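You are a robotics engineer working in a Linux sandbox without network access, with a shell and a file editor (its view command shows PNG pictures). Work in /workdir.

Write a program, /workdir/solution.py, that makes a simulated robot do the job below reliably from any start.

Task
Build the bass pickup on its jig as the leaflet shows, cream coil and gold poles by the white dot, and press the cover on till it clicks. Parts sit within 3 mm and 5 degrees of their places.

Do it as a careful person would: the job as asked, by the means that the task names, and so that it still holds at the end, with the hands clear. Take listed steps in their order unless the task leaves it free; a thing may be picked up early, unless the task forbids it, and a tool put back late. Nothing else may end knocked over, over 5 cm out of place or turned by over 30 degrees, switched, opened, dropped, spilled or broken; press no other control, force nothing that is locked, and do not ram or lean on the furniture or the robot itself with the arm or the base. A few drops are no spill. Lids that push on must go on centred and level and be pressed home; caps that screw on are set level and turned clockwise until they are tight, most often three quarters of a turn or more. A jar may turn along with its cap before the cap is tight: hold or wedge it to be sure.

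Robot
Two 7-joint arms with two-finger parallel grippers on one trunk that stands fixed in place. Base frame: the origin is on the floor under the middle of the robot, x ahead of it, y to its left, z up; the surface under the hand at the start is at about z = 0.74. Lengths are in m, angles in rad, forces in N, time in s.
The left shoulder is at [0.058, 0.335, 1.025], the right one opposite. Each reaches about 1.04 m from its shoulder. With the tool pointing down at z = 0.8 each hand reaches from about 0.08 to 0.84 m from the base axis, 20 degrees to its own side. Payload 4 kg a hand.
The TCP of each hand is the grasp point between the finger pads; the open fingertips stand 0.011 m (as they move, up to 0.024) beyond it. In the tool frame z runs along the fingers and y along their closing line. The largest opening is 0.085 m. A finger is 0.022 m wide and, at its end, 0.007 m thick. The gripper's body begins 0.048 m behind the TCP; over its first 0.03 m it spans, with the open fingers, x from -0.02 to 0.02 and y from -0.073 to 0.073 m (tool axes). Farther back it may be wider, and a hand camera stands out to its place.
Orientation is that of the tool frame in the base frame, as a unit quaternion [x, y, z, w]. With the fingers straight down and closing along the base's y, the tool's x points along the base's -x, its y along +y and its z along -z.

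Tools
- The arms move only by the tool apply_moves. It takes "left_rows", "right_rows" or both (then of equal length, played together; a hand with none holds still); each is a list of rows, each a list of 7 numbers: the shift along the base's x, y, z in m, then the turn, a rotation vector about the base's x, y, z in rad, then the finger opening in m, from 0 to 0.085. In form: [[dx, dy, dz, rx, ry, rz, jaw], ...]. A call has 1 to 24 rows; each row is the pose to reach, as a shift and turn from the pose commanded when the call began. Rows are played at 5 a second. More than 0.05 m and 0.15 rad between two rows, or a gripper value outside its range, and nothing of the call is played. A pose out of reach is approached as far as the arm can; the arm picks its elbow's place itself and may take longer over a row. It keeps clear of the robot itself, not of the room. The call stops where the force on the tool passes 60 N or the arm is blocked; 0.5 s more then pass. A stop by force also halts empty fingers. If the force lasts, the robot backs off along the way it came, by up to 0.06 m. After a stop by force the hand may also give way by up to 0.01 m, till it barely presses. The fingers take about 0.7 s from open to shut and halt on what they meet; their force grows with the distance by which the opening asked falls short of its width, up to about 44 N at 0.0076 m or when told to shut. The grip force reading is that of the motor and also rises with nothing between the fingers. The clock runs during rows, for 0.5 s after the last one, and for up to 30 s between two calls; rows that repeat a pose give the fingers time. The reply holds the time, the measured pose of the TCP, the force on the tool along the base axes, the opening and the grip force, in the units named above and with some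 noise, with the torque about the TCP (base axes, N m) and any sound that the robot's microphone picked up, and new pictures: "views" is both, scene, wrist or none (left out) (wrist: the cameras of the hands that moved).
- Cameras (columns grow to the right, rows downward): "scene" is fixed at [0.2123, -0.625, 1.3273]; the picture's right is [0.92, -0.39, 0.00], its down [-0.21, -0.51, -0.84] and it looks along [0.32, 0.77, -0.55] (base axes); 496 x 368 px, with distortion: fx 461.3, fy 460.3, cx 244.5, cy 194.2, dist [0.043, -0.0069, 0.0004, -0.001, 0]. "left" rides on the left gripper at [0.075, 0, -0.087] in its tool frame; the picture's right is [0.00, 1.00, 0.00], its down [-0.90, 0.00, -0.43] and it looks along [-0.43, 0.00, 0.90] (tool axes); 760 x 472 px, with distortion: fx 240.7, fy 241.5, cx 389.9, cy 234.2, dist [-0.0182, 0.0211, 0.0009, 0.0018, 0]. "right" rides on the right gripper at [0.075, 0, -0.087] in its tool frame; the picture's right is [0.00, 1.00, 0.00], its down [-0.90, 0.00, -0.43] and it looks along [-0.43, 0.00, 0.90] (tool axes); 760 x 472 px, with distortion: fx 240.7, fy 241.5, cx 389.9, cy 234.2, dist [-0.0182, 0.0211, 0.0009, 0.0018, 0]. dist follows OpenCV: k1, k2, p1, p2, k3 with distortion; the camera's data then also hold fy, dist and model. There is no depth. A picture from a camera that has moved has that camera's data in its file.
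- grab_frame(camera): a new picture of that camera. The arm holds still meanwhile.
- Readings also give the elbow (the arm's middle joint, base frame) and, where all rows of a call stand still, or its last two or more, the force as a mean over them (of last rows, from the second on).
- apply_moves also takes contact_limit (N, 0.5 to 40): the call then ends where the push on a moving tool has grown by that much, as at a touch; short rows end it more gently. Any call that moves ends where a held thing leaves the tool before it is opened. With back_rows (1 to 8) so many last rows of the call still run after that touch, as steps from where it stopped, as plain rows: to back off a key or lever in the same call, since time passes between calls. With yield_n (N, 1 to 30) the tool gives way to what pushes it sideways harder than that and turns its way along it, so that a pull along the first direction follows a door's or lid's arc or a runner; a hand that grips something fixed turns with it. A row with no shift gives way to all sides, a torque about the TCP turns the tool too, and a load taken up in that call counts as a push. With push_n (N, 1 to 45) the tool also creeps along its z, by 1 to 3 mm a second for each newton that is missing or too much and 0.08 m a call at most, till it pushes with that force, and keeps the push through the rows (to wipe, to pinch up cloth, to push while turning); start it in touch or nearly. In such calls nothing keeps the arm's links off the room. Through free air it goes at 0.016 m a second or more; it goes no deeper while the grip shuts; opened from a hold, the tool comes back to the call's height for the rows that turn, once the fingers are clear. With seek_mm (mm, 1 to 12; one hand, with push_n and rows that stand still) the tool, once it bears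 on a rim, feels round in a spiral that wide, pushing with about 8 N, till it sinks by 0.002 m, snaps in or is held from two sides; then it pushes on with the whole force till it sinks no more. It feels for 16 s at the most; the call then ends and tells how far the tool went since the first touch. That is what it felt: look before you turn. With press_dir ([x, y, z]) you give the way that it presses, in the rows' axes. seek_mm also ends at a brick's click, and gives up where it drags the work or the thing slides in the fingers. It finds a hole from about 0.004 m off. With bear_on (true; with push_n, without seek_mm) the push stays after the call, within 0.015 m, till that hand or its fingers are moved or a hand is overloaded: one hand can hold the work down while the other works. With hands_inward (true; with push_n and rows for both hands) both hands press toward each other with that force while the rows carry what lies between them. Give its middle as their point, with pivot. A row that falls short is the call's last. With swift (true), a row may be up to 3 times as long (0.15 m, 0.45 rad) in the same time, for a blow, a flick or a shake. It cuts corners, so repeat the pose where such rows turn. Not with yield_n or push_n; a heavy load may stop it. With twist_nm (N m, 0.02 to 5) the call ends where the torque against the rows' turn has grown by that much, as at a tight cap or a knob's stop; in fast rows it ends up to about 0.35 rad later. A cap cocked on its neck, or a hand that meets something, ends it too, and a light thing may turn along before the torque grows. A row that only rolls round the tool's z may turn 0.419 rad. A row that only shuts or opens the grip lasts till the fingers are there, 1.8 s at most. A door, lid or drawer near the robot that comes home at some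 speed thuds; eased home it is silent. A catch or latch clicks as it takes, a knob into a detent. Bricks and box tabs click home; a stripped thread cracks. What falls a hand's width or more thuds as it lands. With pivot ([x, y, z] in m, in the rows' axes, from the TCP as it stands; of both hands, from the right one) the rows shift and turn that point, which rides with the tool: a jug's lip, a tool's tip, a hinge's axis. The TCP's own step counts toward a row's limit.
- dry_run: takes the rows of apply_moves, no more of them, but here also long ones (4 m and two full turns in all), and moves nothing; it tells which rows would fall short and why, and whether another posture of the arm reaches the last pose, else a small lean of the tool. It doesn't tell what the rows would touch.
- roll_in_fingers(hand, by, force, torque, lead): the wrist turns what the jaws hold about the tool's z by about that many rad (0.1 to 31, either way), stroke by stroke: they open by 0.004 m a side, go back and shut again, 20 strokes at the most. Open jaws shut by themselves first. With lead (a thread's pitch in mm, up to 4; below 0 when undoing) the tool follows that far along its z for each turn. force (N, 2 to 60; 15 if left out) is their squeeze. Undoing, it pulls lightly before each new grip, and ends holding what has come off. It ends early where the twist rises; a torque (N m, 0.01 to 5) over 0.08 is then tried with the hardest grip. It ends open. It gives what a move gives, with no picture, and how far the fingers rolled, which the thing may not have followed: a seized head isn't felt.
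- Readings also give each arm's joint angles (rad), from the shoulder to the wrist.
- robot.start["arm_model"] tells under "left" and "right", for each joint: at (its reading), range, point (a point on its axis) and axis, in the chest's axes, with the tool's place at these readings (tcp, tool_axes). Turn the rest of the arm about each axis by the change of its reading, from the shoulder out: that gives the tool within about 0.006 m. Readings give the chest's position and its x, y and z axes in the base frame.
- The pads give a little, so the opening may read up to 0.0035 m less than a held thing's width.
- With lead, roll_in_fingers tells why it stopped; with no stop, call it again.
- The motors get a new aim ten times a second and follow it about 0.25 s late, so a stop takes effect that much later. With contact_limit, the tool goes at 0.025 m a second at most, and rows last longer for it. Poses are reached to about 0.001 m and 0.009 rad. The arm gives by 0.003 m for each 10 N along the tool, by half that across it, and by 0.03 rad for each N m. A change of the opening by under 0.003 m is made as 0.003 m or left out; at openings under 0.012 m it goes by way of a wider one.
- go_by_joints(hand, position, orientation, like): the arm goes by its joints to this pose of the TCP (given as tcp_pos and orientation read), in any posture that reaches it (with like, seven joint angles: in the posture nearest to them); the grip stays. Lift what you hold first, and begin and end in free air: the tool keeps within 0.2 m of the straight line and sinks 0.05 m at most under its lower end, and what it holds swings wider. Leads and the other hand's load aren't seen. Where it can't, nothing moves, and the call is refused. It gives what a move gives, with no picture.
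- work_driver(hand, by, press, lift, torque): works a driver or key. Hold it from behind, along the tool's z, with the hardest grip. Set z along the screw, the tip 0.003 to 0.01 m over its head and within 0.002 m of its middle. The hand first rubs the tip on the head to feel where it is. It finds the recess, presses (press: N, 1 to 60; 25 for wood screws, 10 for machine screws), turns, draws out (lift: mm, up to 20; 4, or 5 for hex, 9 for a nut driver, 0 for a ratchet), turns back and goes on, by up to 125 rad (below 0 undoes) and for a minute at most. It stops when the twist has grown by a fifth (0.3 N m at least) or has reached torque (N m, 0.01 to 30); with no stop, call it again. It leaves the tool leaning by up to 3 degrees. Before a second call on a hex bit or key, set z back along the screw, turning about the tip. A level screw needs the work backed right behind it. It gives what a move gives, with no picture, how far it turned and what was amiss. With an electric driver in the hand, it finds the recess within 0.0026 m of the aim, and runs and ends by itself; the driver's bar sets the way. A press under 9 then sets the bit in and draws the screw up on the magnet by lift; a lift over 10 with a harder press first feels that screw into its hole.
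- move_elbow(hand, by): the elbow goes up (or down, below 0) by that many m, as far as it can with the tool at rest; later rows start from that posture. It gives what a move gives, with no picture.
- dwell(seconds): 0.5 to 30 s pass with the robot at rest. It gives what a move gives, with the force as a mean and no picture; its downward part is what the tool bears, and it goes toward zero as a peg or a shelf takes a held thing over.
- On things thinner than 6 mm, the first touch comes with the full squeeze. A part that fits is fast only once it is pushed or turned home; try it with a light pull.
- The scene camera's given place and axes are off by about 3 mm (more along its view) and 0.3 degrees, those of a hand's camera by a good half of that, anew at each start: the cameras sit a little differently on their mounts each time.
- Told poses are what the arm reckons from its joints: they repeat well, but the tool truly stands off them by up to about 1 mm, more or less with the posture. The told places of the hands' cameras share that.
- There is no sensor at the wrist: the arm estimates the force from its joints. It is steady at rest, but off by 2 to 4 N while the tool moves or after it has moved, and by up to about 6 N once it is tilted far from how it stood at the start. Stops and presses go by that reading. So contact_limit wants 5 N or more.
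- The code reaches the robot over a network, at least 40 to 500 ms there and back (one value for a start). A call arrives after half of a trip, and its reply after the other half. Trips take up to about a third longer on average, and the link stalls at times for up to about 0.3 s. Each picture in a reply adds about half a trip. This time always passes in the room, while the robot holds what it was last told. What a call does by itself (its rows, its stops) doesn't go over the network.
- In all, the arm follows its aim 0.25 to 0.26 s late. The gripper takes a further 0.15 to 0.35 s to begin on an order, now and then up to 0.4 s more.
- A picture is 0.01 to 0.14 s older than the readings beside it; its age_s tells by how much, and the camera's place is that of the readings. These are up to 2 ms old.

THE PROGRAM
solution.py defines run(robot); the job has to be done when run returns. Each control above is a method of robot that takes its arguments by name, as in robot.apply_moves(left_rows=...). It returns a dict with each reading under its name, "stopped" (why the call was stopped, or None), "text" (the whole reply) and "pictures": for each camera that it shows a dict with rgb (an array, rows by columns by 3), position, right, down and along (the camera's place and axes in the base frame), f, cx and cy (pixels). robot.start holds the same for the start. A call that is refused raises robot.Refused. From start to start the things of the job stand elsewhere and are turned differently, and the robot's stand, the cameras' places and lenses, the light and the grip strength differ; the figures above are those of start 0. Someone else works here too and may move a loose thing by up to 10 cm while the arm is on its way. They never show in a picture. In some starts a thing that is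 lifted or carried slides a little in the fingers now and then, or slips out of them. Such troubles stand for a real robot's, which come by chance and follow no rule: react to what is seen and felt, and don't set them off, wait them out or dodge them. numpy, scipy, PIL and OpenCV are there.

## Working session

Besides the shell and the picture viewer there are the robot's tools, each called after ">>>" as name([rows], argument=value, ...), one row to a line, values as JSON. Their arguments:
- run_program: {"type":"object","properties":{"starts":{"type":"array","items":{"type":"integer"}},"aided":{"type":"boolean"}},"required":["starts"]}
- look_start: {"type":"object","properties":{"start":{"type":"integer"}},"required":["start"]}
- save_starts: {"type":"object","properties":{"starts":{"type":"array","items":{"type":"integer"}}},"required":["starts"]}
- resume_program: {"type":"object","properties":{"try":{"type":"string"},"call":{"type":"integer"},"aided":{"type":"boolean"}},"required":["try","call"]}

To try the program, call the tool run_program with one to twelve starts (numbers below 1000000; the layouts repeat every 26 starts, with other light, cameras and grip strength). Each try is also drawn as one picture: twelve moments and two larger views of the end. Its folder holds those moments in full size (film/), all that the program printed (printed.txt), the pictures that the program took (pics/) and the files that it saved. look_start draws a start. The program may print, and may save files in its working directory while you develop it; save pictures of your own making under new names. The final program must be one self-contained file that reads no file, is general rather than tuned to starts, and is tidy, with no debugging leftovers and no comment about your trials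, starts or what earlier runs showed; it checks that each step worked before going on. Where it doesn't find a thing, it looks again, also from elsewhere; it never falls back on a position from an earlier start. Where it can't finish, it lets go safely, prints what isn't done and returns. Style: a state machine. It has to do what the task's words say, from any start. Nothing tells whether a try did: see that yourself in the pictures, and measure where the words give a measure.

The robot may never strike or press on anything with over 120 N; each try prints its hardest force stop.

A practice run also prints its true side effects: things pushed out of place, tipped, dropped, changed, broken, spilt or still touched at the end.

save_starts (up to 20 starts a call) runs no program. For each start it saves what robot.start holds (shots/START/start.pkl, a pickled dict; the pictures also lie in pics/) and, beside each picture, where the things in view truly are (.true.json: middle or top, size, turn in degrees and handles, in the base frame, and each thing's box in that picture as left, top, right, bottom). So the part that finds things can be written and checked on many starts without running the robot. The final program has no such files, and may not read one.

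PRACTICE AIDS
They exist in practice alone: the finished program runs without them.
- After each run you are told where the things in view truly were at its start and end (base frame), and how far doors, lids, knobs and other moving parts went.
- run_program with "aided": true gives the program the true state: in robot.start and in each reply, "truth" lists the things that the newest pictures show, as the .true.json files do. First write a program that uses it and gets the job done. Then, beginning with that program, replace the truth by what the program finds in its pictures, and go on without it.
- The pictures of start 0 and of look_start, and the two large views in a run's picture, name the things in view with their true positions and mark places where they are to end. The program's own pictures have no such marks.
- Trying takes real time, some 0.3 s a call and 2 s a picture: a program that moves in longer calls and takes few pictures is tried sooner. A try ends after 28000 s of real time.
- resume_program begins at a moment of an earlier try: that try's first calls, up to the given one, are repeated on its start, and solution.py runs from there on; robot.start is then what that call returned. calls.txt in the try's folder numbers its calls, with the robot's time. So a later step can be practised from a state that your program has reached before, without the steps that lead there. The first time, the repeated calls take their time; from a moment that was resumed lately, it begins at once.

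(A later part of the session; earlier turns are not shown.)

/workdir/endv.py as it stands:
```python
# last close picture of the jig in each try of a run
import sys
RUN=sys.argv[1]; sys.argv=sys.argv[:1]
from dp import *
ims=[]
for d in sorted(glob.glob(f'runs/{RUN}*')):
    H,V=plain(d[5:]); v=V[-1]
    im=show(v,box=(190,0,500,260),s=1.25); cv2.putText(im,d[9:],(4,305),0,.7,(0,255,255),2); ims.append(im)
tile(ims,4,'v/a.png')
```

View /workdir/v/a.png

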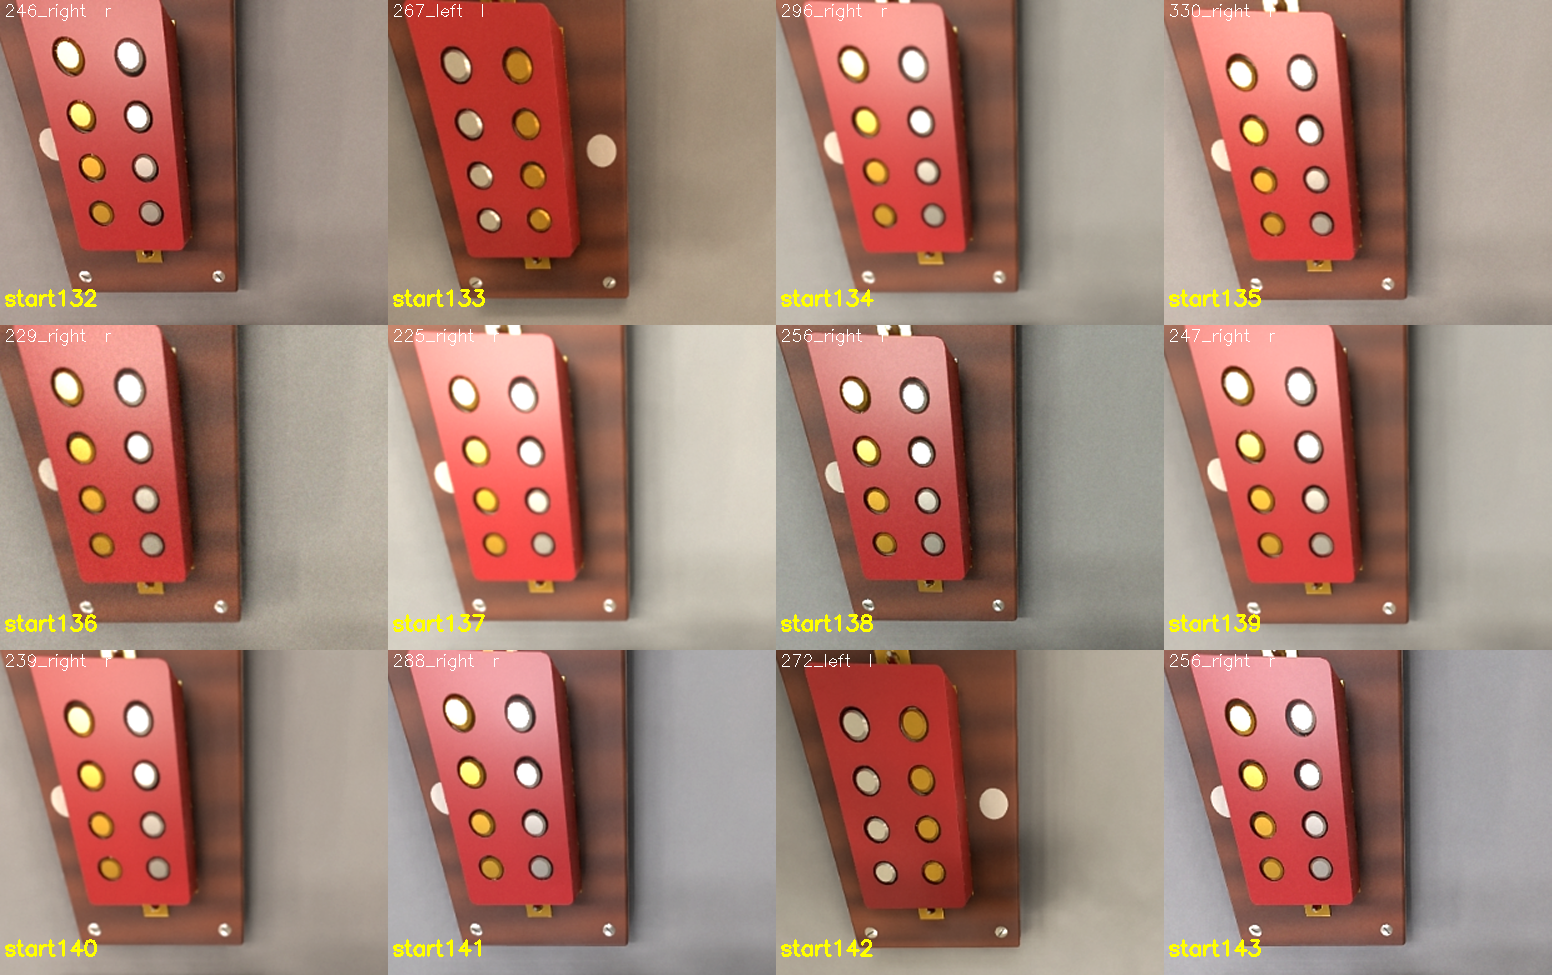

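>>> run_program(starts=[144,145,146,147,148,149,150,153,154,155,156,157])

```text
start 144: the program ran to its end; ended at 412 s after 199 calls; force stops 0; side effects: none; picture: runs/047_start144/film.png
truly, at the start (base frame, m): brass base plate middle [0.444, 0.065, 0.749], turned -65.0 degrees; ferrite bar middle [0.502, -0.075, 0.743], turned 80.0 degrees; cream coil middle [0.546, 0.126, 0.746], turned 108.0 degrees; black coil middle [0.706, 0.076, 0.746], turned -159.0 degrees; gold pole piece middle [0.568, 0.045, 0.751], turned 5.0 degrees; gold pole piece middle [0.734, -0.013, 0.751], turned 70.0 degrees; gold pole piece middle [0.716, -0.235, 0.751], turned -159.0 degrees; gold pole piece middle [0.416, -0.197, 0.751], turned -152.0 degrees; silver pole piece middle [0.451, -0.224, 0.751], turned 71.0 degrees; silver pole piece middle [0.464, -0.059, 0.751], turned -155.0 degrees; silver pole piece middle [0.68, -0.213, 0.751], turned -89.0 degrees; silver pole piece middle [0.454, -0.153, 0.751], turned 168.0 degrees; pickup cover middle [0.705, -0.131, 0.751], turned 145.0 degrees; pole holder middle [0.573, -0.23, 0.747], turned 0.0 degrees; switch tip middle [0.521, -0.6, 0.806], turned -90.0 degrees; knurled nut middle [0.521, -0.6, 0.791], turned -90.0 degrees
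truly, at the end (base frame, m): brass base plate middle [0.588, -0.065, 0.769], turned -90.0 degrees; ferrite bar middle [0.588, -0.065, 0.765], turned 91.0 degrees; cream coil middle [0.577, -0.065, 0.774], turned 90.0 degrees; black coil middle [0.599, -0.065, 0.774], turned -90.0 degrees; gold pole piece middle [0.578, -0.074, 0.773], turned 12.0 degrees; gold pole piece middle [0.577, -0.037, 0.773], turned 113.0 degrees; silver pole piece middle [0.599, -0.056, 0.773], turned -165.0 degrees; pickup cover middle [0.588, -0.065, 0.773], turned 91.0 degrees; switch tip middle [0.521, -0.6, 0.806], turned -90.0 degrees; knurled nut middle [0.521, -0.6, 0.791], turned -90.0 degrees; black knob middle [0.528, -0.649, 0.805], turned -90.0 degrees; knurled nut middle [0.528, -0.649, 0.791], turned -90.0 degrees; new panel middle [0.529, -0.655, 0.784], turned -82.0 degrees; black knob middle [0.537, -0.708, 0.805], turned -90.0 degrees; knurled nut middle [0.537, -0.708, 0.791], turned -90.0 degrees; guitar body middle [0.622, -0.569, 0.774], turned -90.0 degrees
The pickup is built and its cover has clicked home.

start 145: the program ran to its end; ended at 539 s after 240 calls; force stops 0; side effects: none; picture: runs/047_start145/film.png
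truly, at the start (base frame, m): brass base plate middle [0.6, 0.288, 0.749], turned -161.0 degrees; ferrite bar middle [0.765, 0.086, 0.743], turned -9.0 degrees; cream coil middle [0.723, 0.253, 0.746], turned -100.0 degrees; black coil middle [0.793, 0.347, 0.746], turned 84.0 degrees; gold pole piece middle [0.684, 0.187, 0.751], turned 84.0 degrees; gold pole piece middle [0.581, 0.056, 0.751], turned 82.0 degrees; gold pole piece middle [0.563, 0.193, 0.751], turned 14.0 degrees; gold pole piece middle [0.688, -0.17, 0.751], turned 156.0 degrees; silver pole piece middle [0.487, 0.039, 0.751], turned 66.0 degrees; silver pole piece middle [0.491, -0.026, 0.751], turned 53.0 degrees; silver pole piece middle [0.658, 0.199, 0.751], turned 84.0 degrees; silver pole piece middle [0.714, 0.183, 0.751], turned -24.0 degrees; pickup cover middle [0.767, -0.011, 0.751], turned 97.0 degrees; pole holder middle [0.623, -0.08, 0.747], turned 0.0 degrees; switch tip middle [0.571, -0.45, 0.806], turned -90.0 degrees; knurled nut middle [0.571, -0.45, 0.791], turned -90.0 degrees
truly, at the end (base frame, m): brass base plate middle [0.638, 0.085, 0.769], turned -90.0 degrees; cream coil middle [0.627, 0.086, 0.774], turned -90.0 degrees; black coil middle [0.65, 0.086, 0.774], turned 90.0 degrees; gold pole piece middle [0.627, 0.095, 0.773], turned 41.0 degrees; gold pole piece middle [0.627, 0.114, 0.773], turned -23.0 degrees; gold pole piece middle [0.627, 0.057, 0.773], turned -3.0 degrees; gold pole piece middle [0.627, 0.077, 0.773], turned 158.0 degrees; silver pole piece middle [0.65, 0.057, 0.773], turned 80.0 degrees; silver pole piece middle [0.65, 0.076, 0.773], turned 81.0 degrees; silver pole piece middle [0.65, 0.095, 0.773], turned 81.0 degrees; silver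 pole piece middle [0.65, 0.115, 0.773], turned -6.0 degrees; pickup cover middle [0.638, 0.085, 0.773], turned 90.0 degrees; switch tip middle [0.571, -0.45, 0.806], turned -90.0 degrees; knurled nut middle [0.571, -0.45, 0.791], turned -90.0 degrees; black knob middle [0.578, -0.499, 0.805], turned -90.0 degrees; knurled nut middle [0.578, -0.499, 0.791], turned -90.0 degrees
base plate: not where it was
base plate: out of reach that way
The pickup is built and its cover has clicked home.

start 146: the program ran to its end; ended at 564 s after 234 calls; force stops 0; side effects: none; picture: runs/047_start146/film.png
truly, at the start (base frame, m): brass base plate middle [0.394, 0.066, 0.749], turned 55.0 degrees; ferrite bar middle [0.501, 0.009, 0.743], turned -60.0 degrees; cream coil middle [0.547, 0.319, 0.746], turned -42.0 degrees; black coil middle [0.699, 0.139, 0.746], turned -129.0 degrees; gold pole piece middle [0.502, 0.206, 0.751], turned 25.0 degrees; gold pole piece middle [0.673, -0.21, 0.751], turned -172.0 degrees; gold pole piece middle [0.482, 0.134, 0.751], turned -128.0 degrees; gold pole piece middle [0.824, -0.155, 0.751], turned -147.0 degrees; silver pole piece middle [0.582, 0.167, 0.751], turned -159.0 degrees; silver pole piece middle [0.444, -0.155, 0.751], turned -160.0 degrees; silver pole piece middle [0.529, 0.172, 0.751], turned 163.0 degrees; silver pole piece middle [0.712, 0.07, 0.751], turned -170.0 degrees; pickup cover middle [0.699, -0.083, 0.751], turned -86.0 degrees; pole holder middle [0.573, -0.13, 0.747], turned 0.0 degrees; switch tip middle [0.521, -0.499, 0.806], turned -90.0 degrees; knurled nut middle [0.521, -0.499, 0.791], turned -90.0 degrees
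truly, at the end (base frame, m): brass base plate middle [0.588, 0.035, 0.769], turned 90.0 degrees; cream coil middle [0.577, 0.035, 0.774], turned -90.0 degrees; black coil middle [0.6, 0.036, 0.774], turned -90.0 degrees; gold pole piece middle [0.577, 0.007, 0.773], turned 21.0 degrees; gold pole piece middle [0.577, 0.045, 0.773], turned -146.0 degrees; gold pole piece middle [0.577, 0.026, 0.773], turned -146.0 degrees; gold pole piece middle [0.577, 0.064, 0.773], turned -57.0 degrees; silver pole piece middle [0.6, 0.045, 0.773], turned -158.0 degrees; silver pole piece middle [0.599, 0.007, 0.773], turned -171.0 degrees; silver pole piece middle [0.6, 0.026, 0.773], turned 143.0 degrees; silver pole piece middle [0.6, 0.064, 0.773], turned 159.0 degrees; switch tip middle [0.521, -0.499, 0.806], turned -90.0 degrees; knurled nut middle [0.521, -0.499, 0.791], turned -90.0 degrees; new panel middle [0.529, -0.555, 0.784], turned -82.0 degrees; black knob middle [0.537, -0.608, 0.805], turned -90.0 degrees; knurled nut middle [0.537, -0.608, 0.791], turned -90.0 degrees
gold pole: slipped out of the fingers
gold pole: is not on its seat
The pickup is built and its cover has clicked home.

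start 147: the program ran to its end; ended at 553 s after 252 calls; force stops 0; side effects: none; picture: runs/047_start147/film.png
truly, at the start (base frame, m): brass base plate middle [0.46, -0.134, 0.749], turned -147.0 degrees; ferrite bar middle [0.554, 0.022, 0.743], turned -171.0 degrees; cream coil middle [0.684, 0.132, 0.746], turned 52.0 degrees; black coil middle [0.777, 0.115, 0.746], turned 48.0 degrees; gold pole piece middle [0.548, -0.104, 0.751], turned -32.0 degrees; gold pole piece middle [0.558, -0.133, 0.751], turned -117.0 degrees; gold pole piece middle [0.699, -0.063, 0.751], turned 143.0 degrees; gold pole piece middle [0.495, -0.229, 0.751], turned 179.0 degrees; silver pole piece middle [0.537, 0.019, 0.757], turned 23.0 degrees; silver pole piece middle [0.775, -0.242, 0.751], turned -151.0 degrees; silver pole piece middle [0.548, -0.032, 0.751], turned 54.0 degrees; silver pole piece middle [0.499, 0.033, 0.751], turned 111.0 degrees; pickup cover middle [0.774, -0.033, 0.751], turned -100.0 degrees; pole holder middle [0.623, -0.18, 0.747], turned 0.0 degrees
truly, at the end (base frame, m): brass base plate middle [0.639, -0.015, 0.769], turned -90.0 degrees; cream coil middle [0.627, -0.015, 0.774], turned 90.0 degrees; black coil middle [0.65, -0.015, 0.774], turned 90.0 degrees; gold pole piece middle [0.627, -0.024, 0.773], turned -36.0 degrees; gold pole piece middle [0.627, -0.005, 0.773], turned -112.0 degrees; gold pole piece middle [0.627, -0.043, 0.773], turned -162.0 degrees; silver pole piece middle [0.65, -0.043, 0.773], turned 24.0 degrees; silver pole piece middle [0.65, 0.014, 0.773], turned -134.0 degrees; silver pole piece middle [0.65, -0.024, 0.773], turned 43.0 degrees; silver pole piece middle [0.65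, -0.006, 0.773], turned 109.0 degrees; pickup cover middle [0.639, -0.015, 0.773], turned -90.0 degrees; new panel middle [0.579, -0.605, 0.784], turned -82.0 degrees; black knob middle [0.587, -0.658, 0.805], turned -90.0 degrees; knurled nut middle [0.587, -0.658, 0.791], turned -90.0 degrees; guitar body middle [0.672, -0.519, 0.774], turned -90.0 degrees; pole holder middle [0.623, -0.18, 0.747], turned 0.0 degrees
black coil: slipped out of the fingers
The pickup is built and its cover has clicked home.

start 148: the program ran to its end; ended at 601 s after 237 calls; force stops 0; side effects: none; picture: runs/047_start148/film.png
truly, at the start (base frame, m): brass base plate middle [0.478, 0.214, 0.749], turned 109.0 degrees; ferrite bar middle [0.531, 0.007, 0.743], turned -136.0 degrees; cream coil middle [0.769, 0.123, 0.746], turned 155.0 degrees; black coil middle [0.706, 0.24, 0.746], turned 94.0 degrees; gold pole piece middle [0.677, -0.29, 0.751], turned 0.0 degrees; gold pole piece middle [0.767, 0.017, 0.751], turned 70.0 degrees; gold pole piece middle [0.779, -0.259, 0.751], turned 66.0 degrees; gold pole piece middle [0.778, -0.231, 0.751], turned -87.0 degrees; silver pole piece middle [0.53, -0.126, 0.751], turned -75.0 degrees; silver pole piece middle [0.458, -0.19, 0.751], turned 140.0 degrees; silver pole piece middle [0.476, -0.275, 0.751], turned 163.0 degrees; silver pole piece middle [0.641, 0.113, 0.751], turned 164.0 degrees; pickup cover middle [0.759, -0.073, 0.751], turned -49.0 degrees; pole holder middle [0.623, -0.18, 0.747], turned 0.0 degrees
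truly, at the end (base frame, m): brass base plate middle [0.639, -0.015, 0.769], turned 90.0 degrees; cream coil middle [0.628, -0.015, 0.774], turned 90.0 degrees; black coil middle [0.65, -0.015, 0.774], turned 90.0 degrees; gold pole piece middle [0.628, -0.044, 0.773], turned 28.0 degrees; pickup cover middle [0.639, -0.015, 0.773], turned -90.0 degrees; new panel middle [0.579, -0.605, 0.784], turned -82.0 degrees; black knob middle [0.587, -0.658, 0.805], turned -90.0 degrees; knurled nut middle [0.587, -0.658, 0.791], turned -90.0 degrees; guitar body middle [0.672, -0.519, 0.774], turned -90.0 degrees; pole holder middle [0.623, -0.18, 0.747], turned 0.0 degrees
black coil: not where it was
The pickup is built and its cover has clicked home.

start 149: the program ran to its end; ended at 669 s after 269 calls; force stops 0; side effects: none; picture: runs/047_start149/film.png
truly, at the start (base frame, m): brass base plate middle [0.709, 0.029, 0.749], turned -49.0 degrees; ferrite bar middle [0.747, -0.086, 0.743], turned -114.0 degrees; cream coil middle [0.514, 0.185, 0.746], turned -69.0 degrees; black coil middle [0.643, 0.224, 0.746], turned -15.0 degrees; gold pole piece middle [0.43, -0.183, 0.751], turned 49.0 degrees; gold pole piece middle [0.473, -0.138, 0.751], turned 108.0 degrees; gold pole piece middle [0.386, -0.057, 0.751], turned -74.0 degrees; gold pole piece middle [0.588, -0.106, 0.751], turned 131.0 degrees; silver pole piece middle [0.432, 0.019, 0.751], turned 142.0 degrees; silver pole piece middle [0.424, -0.238, 0.751], turned 35.0 degrees; silver pole piece middle [0.531, -0.005, 0.751], turned 11.0 degrees; silver pole piece middle [0.662, -0.058, 0.751], turned 179.0 degrees; pickup cover middle [0.705, -0.229, 0.751],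 turned -69.0 degrees; pole holder middle [0.573, -0.18, 0.747], turned 0.0 degrees; switch tip middle [0.521, -0.549, 0.806], turned -90.0 degrees; knurled nut middle [0.521, -0.549, 0.791], turned -90.0 degrees
truly, at the end (base frame, m): brass base plate middle [0.588, -0.014, 0.769], turned -90.0 degrees; cream coil middle [0.577, -0.015, 0.774], turned -90.0 degrees; black coil middle [0.6, -0.015, 0.774], turned -90.0 degrees; gold pole piece middle [0.577, -0.043, 0.773], turned 72.0 degrees; gold pole piece middle [0.576, -0.005, 0.773], turned 103.0 degrees; gold pole piece middle [0.577, -0.024, 0.773], turned -89.0 degrees; gold pole piece middle [0.577, 0.014, 0.773], turned 142.0 degrees; silver pole piece middle [0.599, -0.024, 0.773], turned 141.0 degrees; silver pole piece middle [0.599, -0.043, 0.773], turned 38.0 degrees; silver pole piece middle [0.6, 0.014, 0.773], turned 142.0 degrees; silver pole piece middle [0.6, -0.005, 0.773], turned -103.0 degrees; pickup cover middle [0.588, -0.014, 0.773], turned -90.0 degrees; switch tip middle [0.521, -0.549, 0.806], turned -90.0 degrees; knurled nut middle [0.521, -0.549, 0.791], turned -90.0 degrees; black knob middle [0.528, -0.599, 0.805], turned -90.0 degrees; knurled nut middle [0.528, -0.599, 0.791], turned -90.0 degrees
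ferrite bar: not where it was
black coil: slipped out of the fingers
black coil: slipped out of the fingers
black coil: has to be turned the right way up
The pickup is built and its cover has clicked home.

start 150: the program ran to its end; ended at 432 s after 194 calls; force stops 0; side effects: none; picture: runs/047_start150/film.png
truly, at the start (base frame, m): brass base plate middle [0.546, 0.236, 0.749], turned -69.0 degrees; ferrite bar middle [0.489, 0.055, 0.743], turned 94.0 degrees; cream coil middle [0.63, 0.139, 0.746], turned -100.0 degrees; black coil middle [0.72, 0.236, 0.746], turned 15.0 degrees; gold pole piece middle [0.685, 0.006, 0.751], turned -145.0 degrees; gold pole piece middle [0.451, 0.005, 0.751], turned 72.0 degrees; gold pole piece middle [0.627, -0.125, 0.751], turned -139.0 degrees; gold pole piece middle [0.491, -0.058, 0.751], turned -33.0 degrees; silver pole piece middle [0.423, -0.044, 0.751], turned 13.0 degrees; silver pole piece middle [0.724, 0.156, 0.751], turned 96.0 degrees; silver pole piece middle [0.576, -0.253, 0.751], turned 116.0 degrees; silver pole piece middle [0.706, -0.032, 0.751], turned 76.0 degrees; pickup cover middle [0.701, -0.189, 0.751], turned 105.0 degrees; pole holder middle [0.573, -0.18, 0.747], turned 0.0 degrees; switch tip middle [0.521, -0.549, 0.806], turned -90.0 degrees; knurled nut middle [0.521, -0.549, 0.791], turned -90.0 degrees
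truly, at the end (base frame, m): brass base plate middle [0.589, -0.015, 0.769], turned -90.0 degrees; cream coil middle [0.577, -0.014, 0.774], turned -90.0 degrees; black coil middle [0.6, -0.015, 0.774], turned -90.0 degrees; gold pole piece middle [0.578, 0.014, 0.773], turned -135.0 degrees; gold pole piece middle [0.577, -0.024, 0.773], turned 50.0 degrees; gold pole piece middle [0.578, -0.005, 0.773], turned -130.0 degrees; gold pole piece middle [0.578, -0.043, 0.773], turned -38.0 degrees; silver pole piece middle [0.6, -0.043, 0.773], turned -9.0 degrees; silver pole piece middle [0.6, -0.005, 0.773], turned 68.0 degrees; silver pole piece middle [0.6, -0.024, 0.773], turned 142.0 degrees; silver pole piece middle [0.6, 0.013, 0.773], turned 72.0 degrees; pickup cover middle [0.589, -0.015, 0.773], turned 90.0 degrees; knurled nut middle [0.521, -0.549, 0.791], turned -90.0 degrees; black knob middle [0.528, -0.599, 0.805], turned -90.0 degrees; knurled nut middle [0.528, -0.599, 0.791], turned -90.0 degrees; new panel middle [0.529, -0.605, 0.784], turned -82.0 degrees
The pickup is built and its cover has clicked home.

start 153: the program ran to its end; ended at 645 s after 262 calls; force stops 0; side effects: none; picture: runs/047_start153/film.png
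truly, at the start (base frame, m): brass base plate middle [0.428, -0.145, 0.749], turned 41.0 degrees; ferrite bar middle [0.473, -0.025, 0.743], turned -47.0 degrees; cream coil middle [0.618, 0.012, 0.746], turned -172.0 degrees; black coil middle [0.729, -0.031, 0.746], turned 95.0 degrees; gold pole piece middle [0.693, -0.382, 0.751], turned -97.0 degrees; gold pole piece middle [0.835, -0.289, 0.751], turned 44.0 degrees; gold pole piece middle [0.505, -0.293, 0.751], turned -45.0 degrees; gold pole piece middle [0.772, -0.112, 0.751], turned 159.0 degrees; silver pole piece middle [0.77, -0.143, 0.751], turned 95.0 degrees; silver pole piece middle [0.557, -0.112, 0.751], turned 100.0 degrees; silver pole piece middle [0.481, -0.331, 0.751], turned 164.0 degrees; silver pole piece middle [0.584, -0.351, 0.751], turned -49.0 degrees; pickup cover middle [0.752, -0.246, 0.751], turned -78.0 degrees; pole holder middle [0.623, -0.28, 0.747], turned 0.0 degrees; switch tip middle [0.571, -0.649, 0.806], turned -90.0 degrees; knurled nut middle [0.571, -0.649, 0.791], turned -90.0 degrees
truly, at the end (base frame, m): brass base plate middle [0.638, -0.114, 0.769], turned 90.0 degrees; cream coil middle [0.627, -0.114, 0.774], turned -90.0 degrees; black coil middle [0.65, -0.115, 0.774], turned 90.0 degrees; gold pole piece middle [0.627, -0.124, 0.773], turned -67.0 degrees; gold pole piece middle [0.627, -0.105, 0.773], turned 107.0 degrees; gold pole piece middle [0.627, -0.143, 0.773], turned -15.0 degrees; gold pole piece middle [0.627, -0.086, 0.773], turned 172.0 degrees; silver pole piece middle [0.65, -0.105, 0.773], turned 172.0 degrees; silver pole piece middle [0.65, -0.124, 0.773], turned 170.0 degrees; silver pole piece middle [0.65, -0.143, 0.773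], turned -164.0 degrees; silver pole piece middle [0.65, -0.086, 0.773], turned 138.0 degrees; pickup cover middle [0.638, -0.114, 0.773], turned -90.0 degrees; switch tip middle [0.571, -0.649, 0.806], turned -90.0 degrees; knurled nut middle [0.571, -0.649, 0.791], turned -90.0 degrees; black knob middle [0.578, -0.699, 0.805], turned -90.0 degrees; knurled nut middle [0.578, -0.699, 0.791], turned -90.0 degrees
silver pole: slipped out of the fingers
The pickup is built and its cover has clicked home.

start 154: the program ran to its end; ended at 492 s after 199 calls; force stops 0; side effects: none; picture: runs/047_start154/film.png
truly, at the start (base frame, m): brass base plate middle [0.482, 0.133, 0.749], turned -83.0 degrees; ferrite bar middle [0.639, 0.128, 0.743], turned -167.0 degrees; cream coil middle [0.727, 0.064, 0.746], turned -161.0 degrees; black coil middle [0.768, -0.077, 0.746], turned -144.0 degrees; gold pole piece middle [0.523, -0.031, 0.751], turned 112.0 degrees; gold pole piece middle [0.735, -0.348, 0.751], turned -23.0 degrees; gold pole piece middle [0.54, -0.153, 0.751], turned 106.0 degrees; gold pole piece middle [0.592, 0.056, 0.751], turned 174.0 degrees; silver pole piece middle [0.485, 0.035, 0.751], turned -162.0 degrees; silver pole piece middle [0.538, 0.079, 0.751], turned -150.0 degrees; silver pole piece middle [0.697, -0.062, 0.751], turned 167.0 degrees; silver pole piece middle [0.486, -0.115, 0.751], turned -143.0 degrees; pickup cover middle [0.766, -0.188, 0.751], turned 97.0 degrees; pole holder middle [0.623, -0.23, 0.747], turned 0.0 degrees; switch tip middle [0.571, -0.599, 0.806], turned -90.0 degrees; knurled nut middle [0.571, -0.599, 0.791], turned -90.0 degrees
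truly, at the end (base frame, m): brass base plate middle [0.639, -0.065, 0.769], turned -90.0 degrees; ferrite bar middle [0.639, -0.064, 0.765], turned 90.0 degrees; cream coil middle [0.627, -0.064, 0.774], turned -90.0 degrees; black coil middle [0.65, -0.065, 0.774], turned -90.0 degrees; gold pole piece middle [0.627, -0.074, 0.773], turned 98.0 degrees; gold pole piece middle [0.627, -0.055, 0.773], turned 160.0 degrees; silver pole piece middle [0.65, -0.074, 0.773], turned -171.0 degrees; silver pole piece middle [0.65, -0.056, 0.773], turned -164.0 degrees; silver pole piece middle [0.65, -0.037, 0.773], turned -107.0 degrees; silver pole piece middle [0.65, -0.094, 0.773], turned -126.0 degrees; pickup cover middle [0.639, -0.065, 0.773], turned 90.0 degrees; black knob middle [0.578, -0.649, 0.805], turned -90.0 degrees; knurled nut middle [0.578, -0.649, 0.791], turned -90.0 degrees; new panel middle [0.579, -0.655, 0.784], turned -82.0 degrees; black knob middle [0.587, -0.708, 0.805], turned -90.0 degrees; knurled nut middle [0.587, -0.708, 0.791], turned -90.0 degrees
The pickup is built and its cover has clicked home.

start 155: the program ran to its end; ended at 494 s after 210 calls; force stops 0; side effects: none; picture: runs/047_start155/film.png
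truly, at the start (base frame, m): brass base plate middle [0.491, 0.249, 0.749], turned -89.0 degrees; ferrite bar middle [0.594, 0.213, 0.743], turned -58.0 degrees; cream coil middle [0.568, 0.364, 0.746], turned -163.0 degrees; black coil middle [0.676, 0.267, 0.746], turned 114.0 degrees; gold pole piece middle [0.653, -0.143, 0.751], turned -114.0 degrees; gold pole piece middle [0.463, 0.027, 0.751], turned -107.0 degrees; gold pole piece middle [0.706, 0.121, 0.751], turned 175.0 degrees; gold pole piece middle [0.515, 0.003, 0.751], turned -7.0 degrees; silver pole piece middle [0.554, -0.201, 0.751], turned -161.0 degrees; silver pole piece middle [0.595, 0.203, 0.757], turned -28.0 degrees; silver pole piece middle [0.757, -0.161, 0.751], turned 35.0 degrees; silver pole piece middle [0.48, 0.114, 0.751], turned 35.0 degrees; pickup cover middle [0.729, 0.053, 0.751], turned 96.0 degrees; pole holder middle [0.573, -0.08, 0.747], turned 0.0 degrees
truly, at the end (base frame, m): brass base plate middle [0.589, 0.085, 0.769], turned -90.0 degrees; cream coil middle [0.577, 0.085, 0.774], turned 90.0 degrees; black coil middle [0.6, 0.085, 0.774], turned 90.0 degrees; gold pole piece middle [0.578, 0.114, 0.773], turned -113.0 degrees; gold pole piece middle [0.578, 0.057, 0.773], turned -103.0 degrees; gold pole piece middle [0.578, 0.095, 0.773], turned 172.0 degrees; gold pole piece middle [0.578, 0.075, 0.773], turned 34.0 degrees; silver pole piece middle [0.6, 0.094, 0.773], turned -167.0 degrees; silver pole piece middle [0.6, 0.056, 0.773], turned -45.0 degrees; silver pole piece middle [0.6, 0.114, 0.773], turned 38.0 degrees; silver pole piece middle [0.6, 0.076, 0.773], turned 45.0 degrees; pickup cover middle [0.589, 0.085, 0.773], turned 90.0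 degrees; switch tip middle [0.521, -0.45, 0.806], turned -90.0 degrees; knurled nut middle [0.521, -0.45, 0.791], turned -90.0 degrees; black knob middle [0.528, -0.499, 0.805], turned -90.0 degrees; knurled nut middle [0.528, -0.499, 0.791], turned -90.0 degrees
The pickup is built and its cover has clicked home.

start 156: the program ran to its end; ended at 440 s after 205 calls; force stops 0; side effects: none; picture: runs/047_start156/film.png
truly, at the start (base frame, m): brass base plate middle [0.43, 0.239, 0.749], turned 160.0 degrees; ferrite bar middle [0.404, 0.071, 0.743], turned 92.0 degrees; cream coil middle [0.607, 0.268, 0.746], turned 177.0 degrees; black coil middle [0.713, 0.117, 0.746], turned 52.0 degrees; gold pole piece middle [0.686, -0.167, 0.751], turned -69.0 degrees; gold pole piece middle [0.398, -0.053, 0.751], turned 13.0 degrees; gold pole piece middle [0.526, 0.172, 0.751], turned -147.0 degrees; gold pole piece middle [0.492, 0.006, 0.751], turned -131.0 degrees; silver pole piece middle [0.645, 0.078, 0.751], turned -160.0 degrees; silver pole piece middle [0.52, -0.201, 0.751], turned -104.0 degrees; silver pole piece middle [0.47, -0.202, 0.751], turned 155.0 degrees; silver pole piece middle [0.464, 0.068, 0.751], turned 156.0 degrees; pickup cover middle [0.71, -0.057, 0.751], turned 178.0 degrees; pole holder middle [0.573, -0.13, 0.747], turned 0.0 degrees
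truly, at the end (base frame, m): brass base plate middle [0.588, 0.035, 0.769], turned 90.0 degrees; cream coil middle [0.577, 0.035, 0.774], turned 90.0 degrees; black coil middle [0.6, 0.036, 0.774], turned 90.0 degrees; gold pole piece middle [0.577, 0.064, 0.773], turned -44.0 degrees; gold pole piece middle [0.577, 0.007, 0.773], turned -8.0 degrees; gold pole piece middle [0.577, 0.026, 0.773], turned -168.0 degrees; gold pole piece middle [0.577, 0.045, 0.773], turned -140.0 degrees; silver pole piece middle [0.6, 0.064, 0.773], turned 96.0 degrees; silver pole piece middle [0.6, 0.045, 0.773], turned -89.0 degrees; silver pole piece middle [0.6, 0.007, 0.773], turned 159.0 degrees; silver pole piece middle [0.6, 0.026, 0.773], turned 171.0 degrees; pickup cover middle [0.588, 0.035, 0.773], turned -90.0 degrees; switch tip middle [0.521, -0.499, 0.806], turned -90.0 degrees; knurled nut middle [0.521, -0.499, 0.791], turned -90.0 degrees; new panel middle [0.529, -0.555, 0.784], turned -82.0 degrees; black knob middle [0.537, -0.608, 0.805], turned -90.0 degrees
The pickup is built and its cover has clicked home.

start 157: the program ran to its end; ended at 558 s after 249 calls; force stops 0; side effects: none; picture: runs/047_start157/film.png
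truly, at the start (base frame, m): brass base plate middle [0.469, 0.155, 0.749], turned -113.0 degrees; ferrite bar middle [0.598, -0.01, 0.743], turned -6.0 degrees; cream coil middle [0.596, 0.274, 0.746], turned -118.0 degrees; black coil middle [0.719, 0.192, 0.746], turned 154.0 degrees; gold pole piece middle [0.726, -0.019, 0.751], turned 32.0 degrees; gold pole piece middle [0.582, 0.018, 0.751], turned 68.0 degrees; gold pole piece middle [0.494, -0.033, 0.751], turned 32.0 degrees; gold pole piece middle [0.447, -0.062, 0.751], turned 63.0 degrees; silver pole piece middle [0.523, 0.039, 0.751], turned 100.0 degrees; silver pole piece middle [0.557, 0.088, 0.751], turned -9.0 degrees; silver pole piece middle [0.535, -0.118, 0.751], turned -66.0 degrees; silver pole piece middle [0.627, -0.001, 0.756], turned 74.0 degrees; pickup cover middle [0.773, -0.158, 0.751], turned 10.0 degrees; pole holder middle [0.623, -0.08, 0.747], turned 0.0 degrees; switch tip middle [0.571, -0.449, 0.806], turned -90.0 degrees; knurled nut middle [0.571, -0.449, 0.791], turned -90.0 degrees
truly, at the end (base frame, m): brass base plate middle [0.638, 0.085, 0.769], turned -90.0 degrees; cream coil middle [0.627, 0.085, 0.774], turned -90.0 degrees; black coil middle [0.649, 0.085, 0.774], turned 90.0 degrees; gold pole piece middle [0.627, 0.094, 0.773], turned 94.0 degrees; gold pole piece middle [0.627, 0.113, 0.773], turned 125.0 degrees; gold pole piece middle [0.626, 0.075, 0.773], turned 41.0 degrees; gold pole piece middle [0.627, 0.056, 0.773], turned 71.0 degrees; silver pole piece middle [0.65, 0.075, 0.773], turned 112.0 degrees; silver pole piece middle [0.65, 0.094, 0.773], turned -82.0 degrees; silver pole piece middle [0.649, 0.113, 0.773], turned 20.0 degrees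; silver pole piece middle [0.649, 0.056, 0.773], turned 74.0 degrees; pickup cover middle [0.638, 0.085, 0.773], turned 90.0 degrees; switch tip middle [0.571, -0.449, 0.806], turned -90.0 degrees; knurled nut middle [0.571, -0.449, 0.791], turned -90.0 degrees; black knob middle [0.578, -0.499, 0.805], turned -90.0 degrees; knurled nut middle [0.578, -0.499, 0.791], turned -90.0 degrees
cream coil: not where it was
The pickup is built and its cover has clicked home.
```

```bash
cd /workdir; python endv.py 047; md5sum solution.py runs/047_start157/solution.py runs/046_start132/solution.py; grep -n "open(\|pickle\|DEV\|truth\|imread" solution.py; grep -c "slipped" runs/04[67]*/printed.txt | grep -v ":0"; grep -n "#" solution.py | grep -v "# ---" | cut -c1-130
```

```text
6826e74ffc77eb8f02b987b78d4f049a  solution.py
6826e74ffc77eb8f02b987b78d4f049a  runs/047_start157/solution.py
6826e74ffc77eb8f02b987b78d4f049a  runs/046_start132/solution.py
runs/046_start133/printed.txt:1
runs/046_start135/printed.txt:2
runs/046_start141/printed.txt:1
runs/047_start146/printed.txt:1
runs/047_start147/printed.txt:1
runs/047_start149/printed.txt:2
runs/047_start153/printed.txt:1
22:# Poses (4 x 4 matrices)
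95:# Shapes. A thing's frame lies in the middle of its foot, with x along its length.
96:# An edge sample is a row of 10: point, tangent, outward direction, and whether the inner
97:# side is the brighter (1), the darker (-1) or either (0).
253:# A colour is a range each of brightness, of red over green and of green over blue.
328:# Pictures
432:# Fitting shapes to pictures
577:# Finding things on the table
873:# Parts in the hand and on their seats
908:# Arms
915:DRIFT_GAIN = 0.3        # the share of each move's miss that later moves allow for
1102:# The table and what lies on it
1266:# Grasps
1273:    tips: float             # the height of the fingertips
1274:    top: float              # the height of the gripped sides
1275:    slide: float            # how far along it the fingers may be for fitting it
1276:    squeeze: float          # how much narrower the jaws are told to go
1277:    cost: float = 0.0       # above 0 where another way to take it is better
1285:SHIFT_COST = 10.0       # of a grasp that only moves a thing, where another would also right it
1296:TIPPED = 43 * DEG       # a block let go at this slant falls from its edge onto its face
1297:TURNED_OVER = 117 * DEG  # a cover turned this far off its back, end over end, falls onto its open side
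1547:# The job
1554:    seat: np.ndarray        # on the jig's top, with the white dot toward +y
1555:    base: Shape             # the part that locates it
1556:    entry: float            # where it first meets its guides
1557:    guided: float           # below this, the guides hold it
1558:    release: float          # where it is let go
1559:    play: float             # how far off it may be and still find its guides
1560:    proud: float            # how high its highest corner may seem to be once it is let go
1571:COVER_HOME = 1.2 * MM   # the most by which a cover that is home stands above the plate
1574:EASY_GRASP, EASY_DRAG = 17, 6        # costs
```

View /workdir/v/a.png

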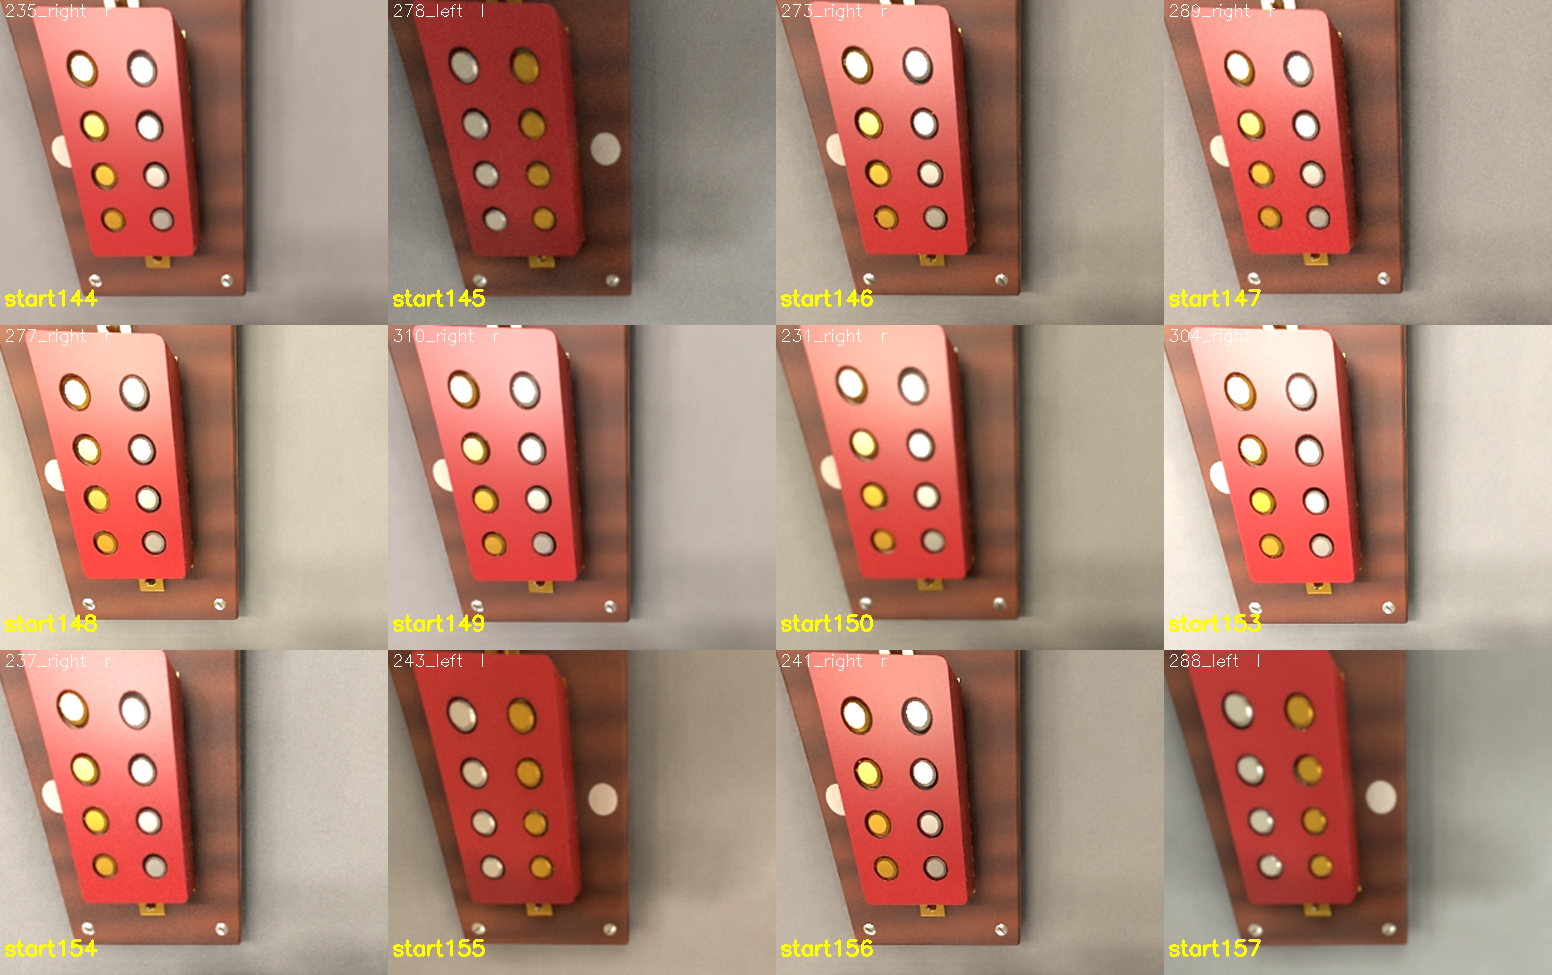

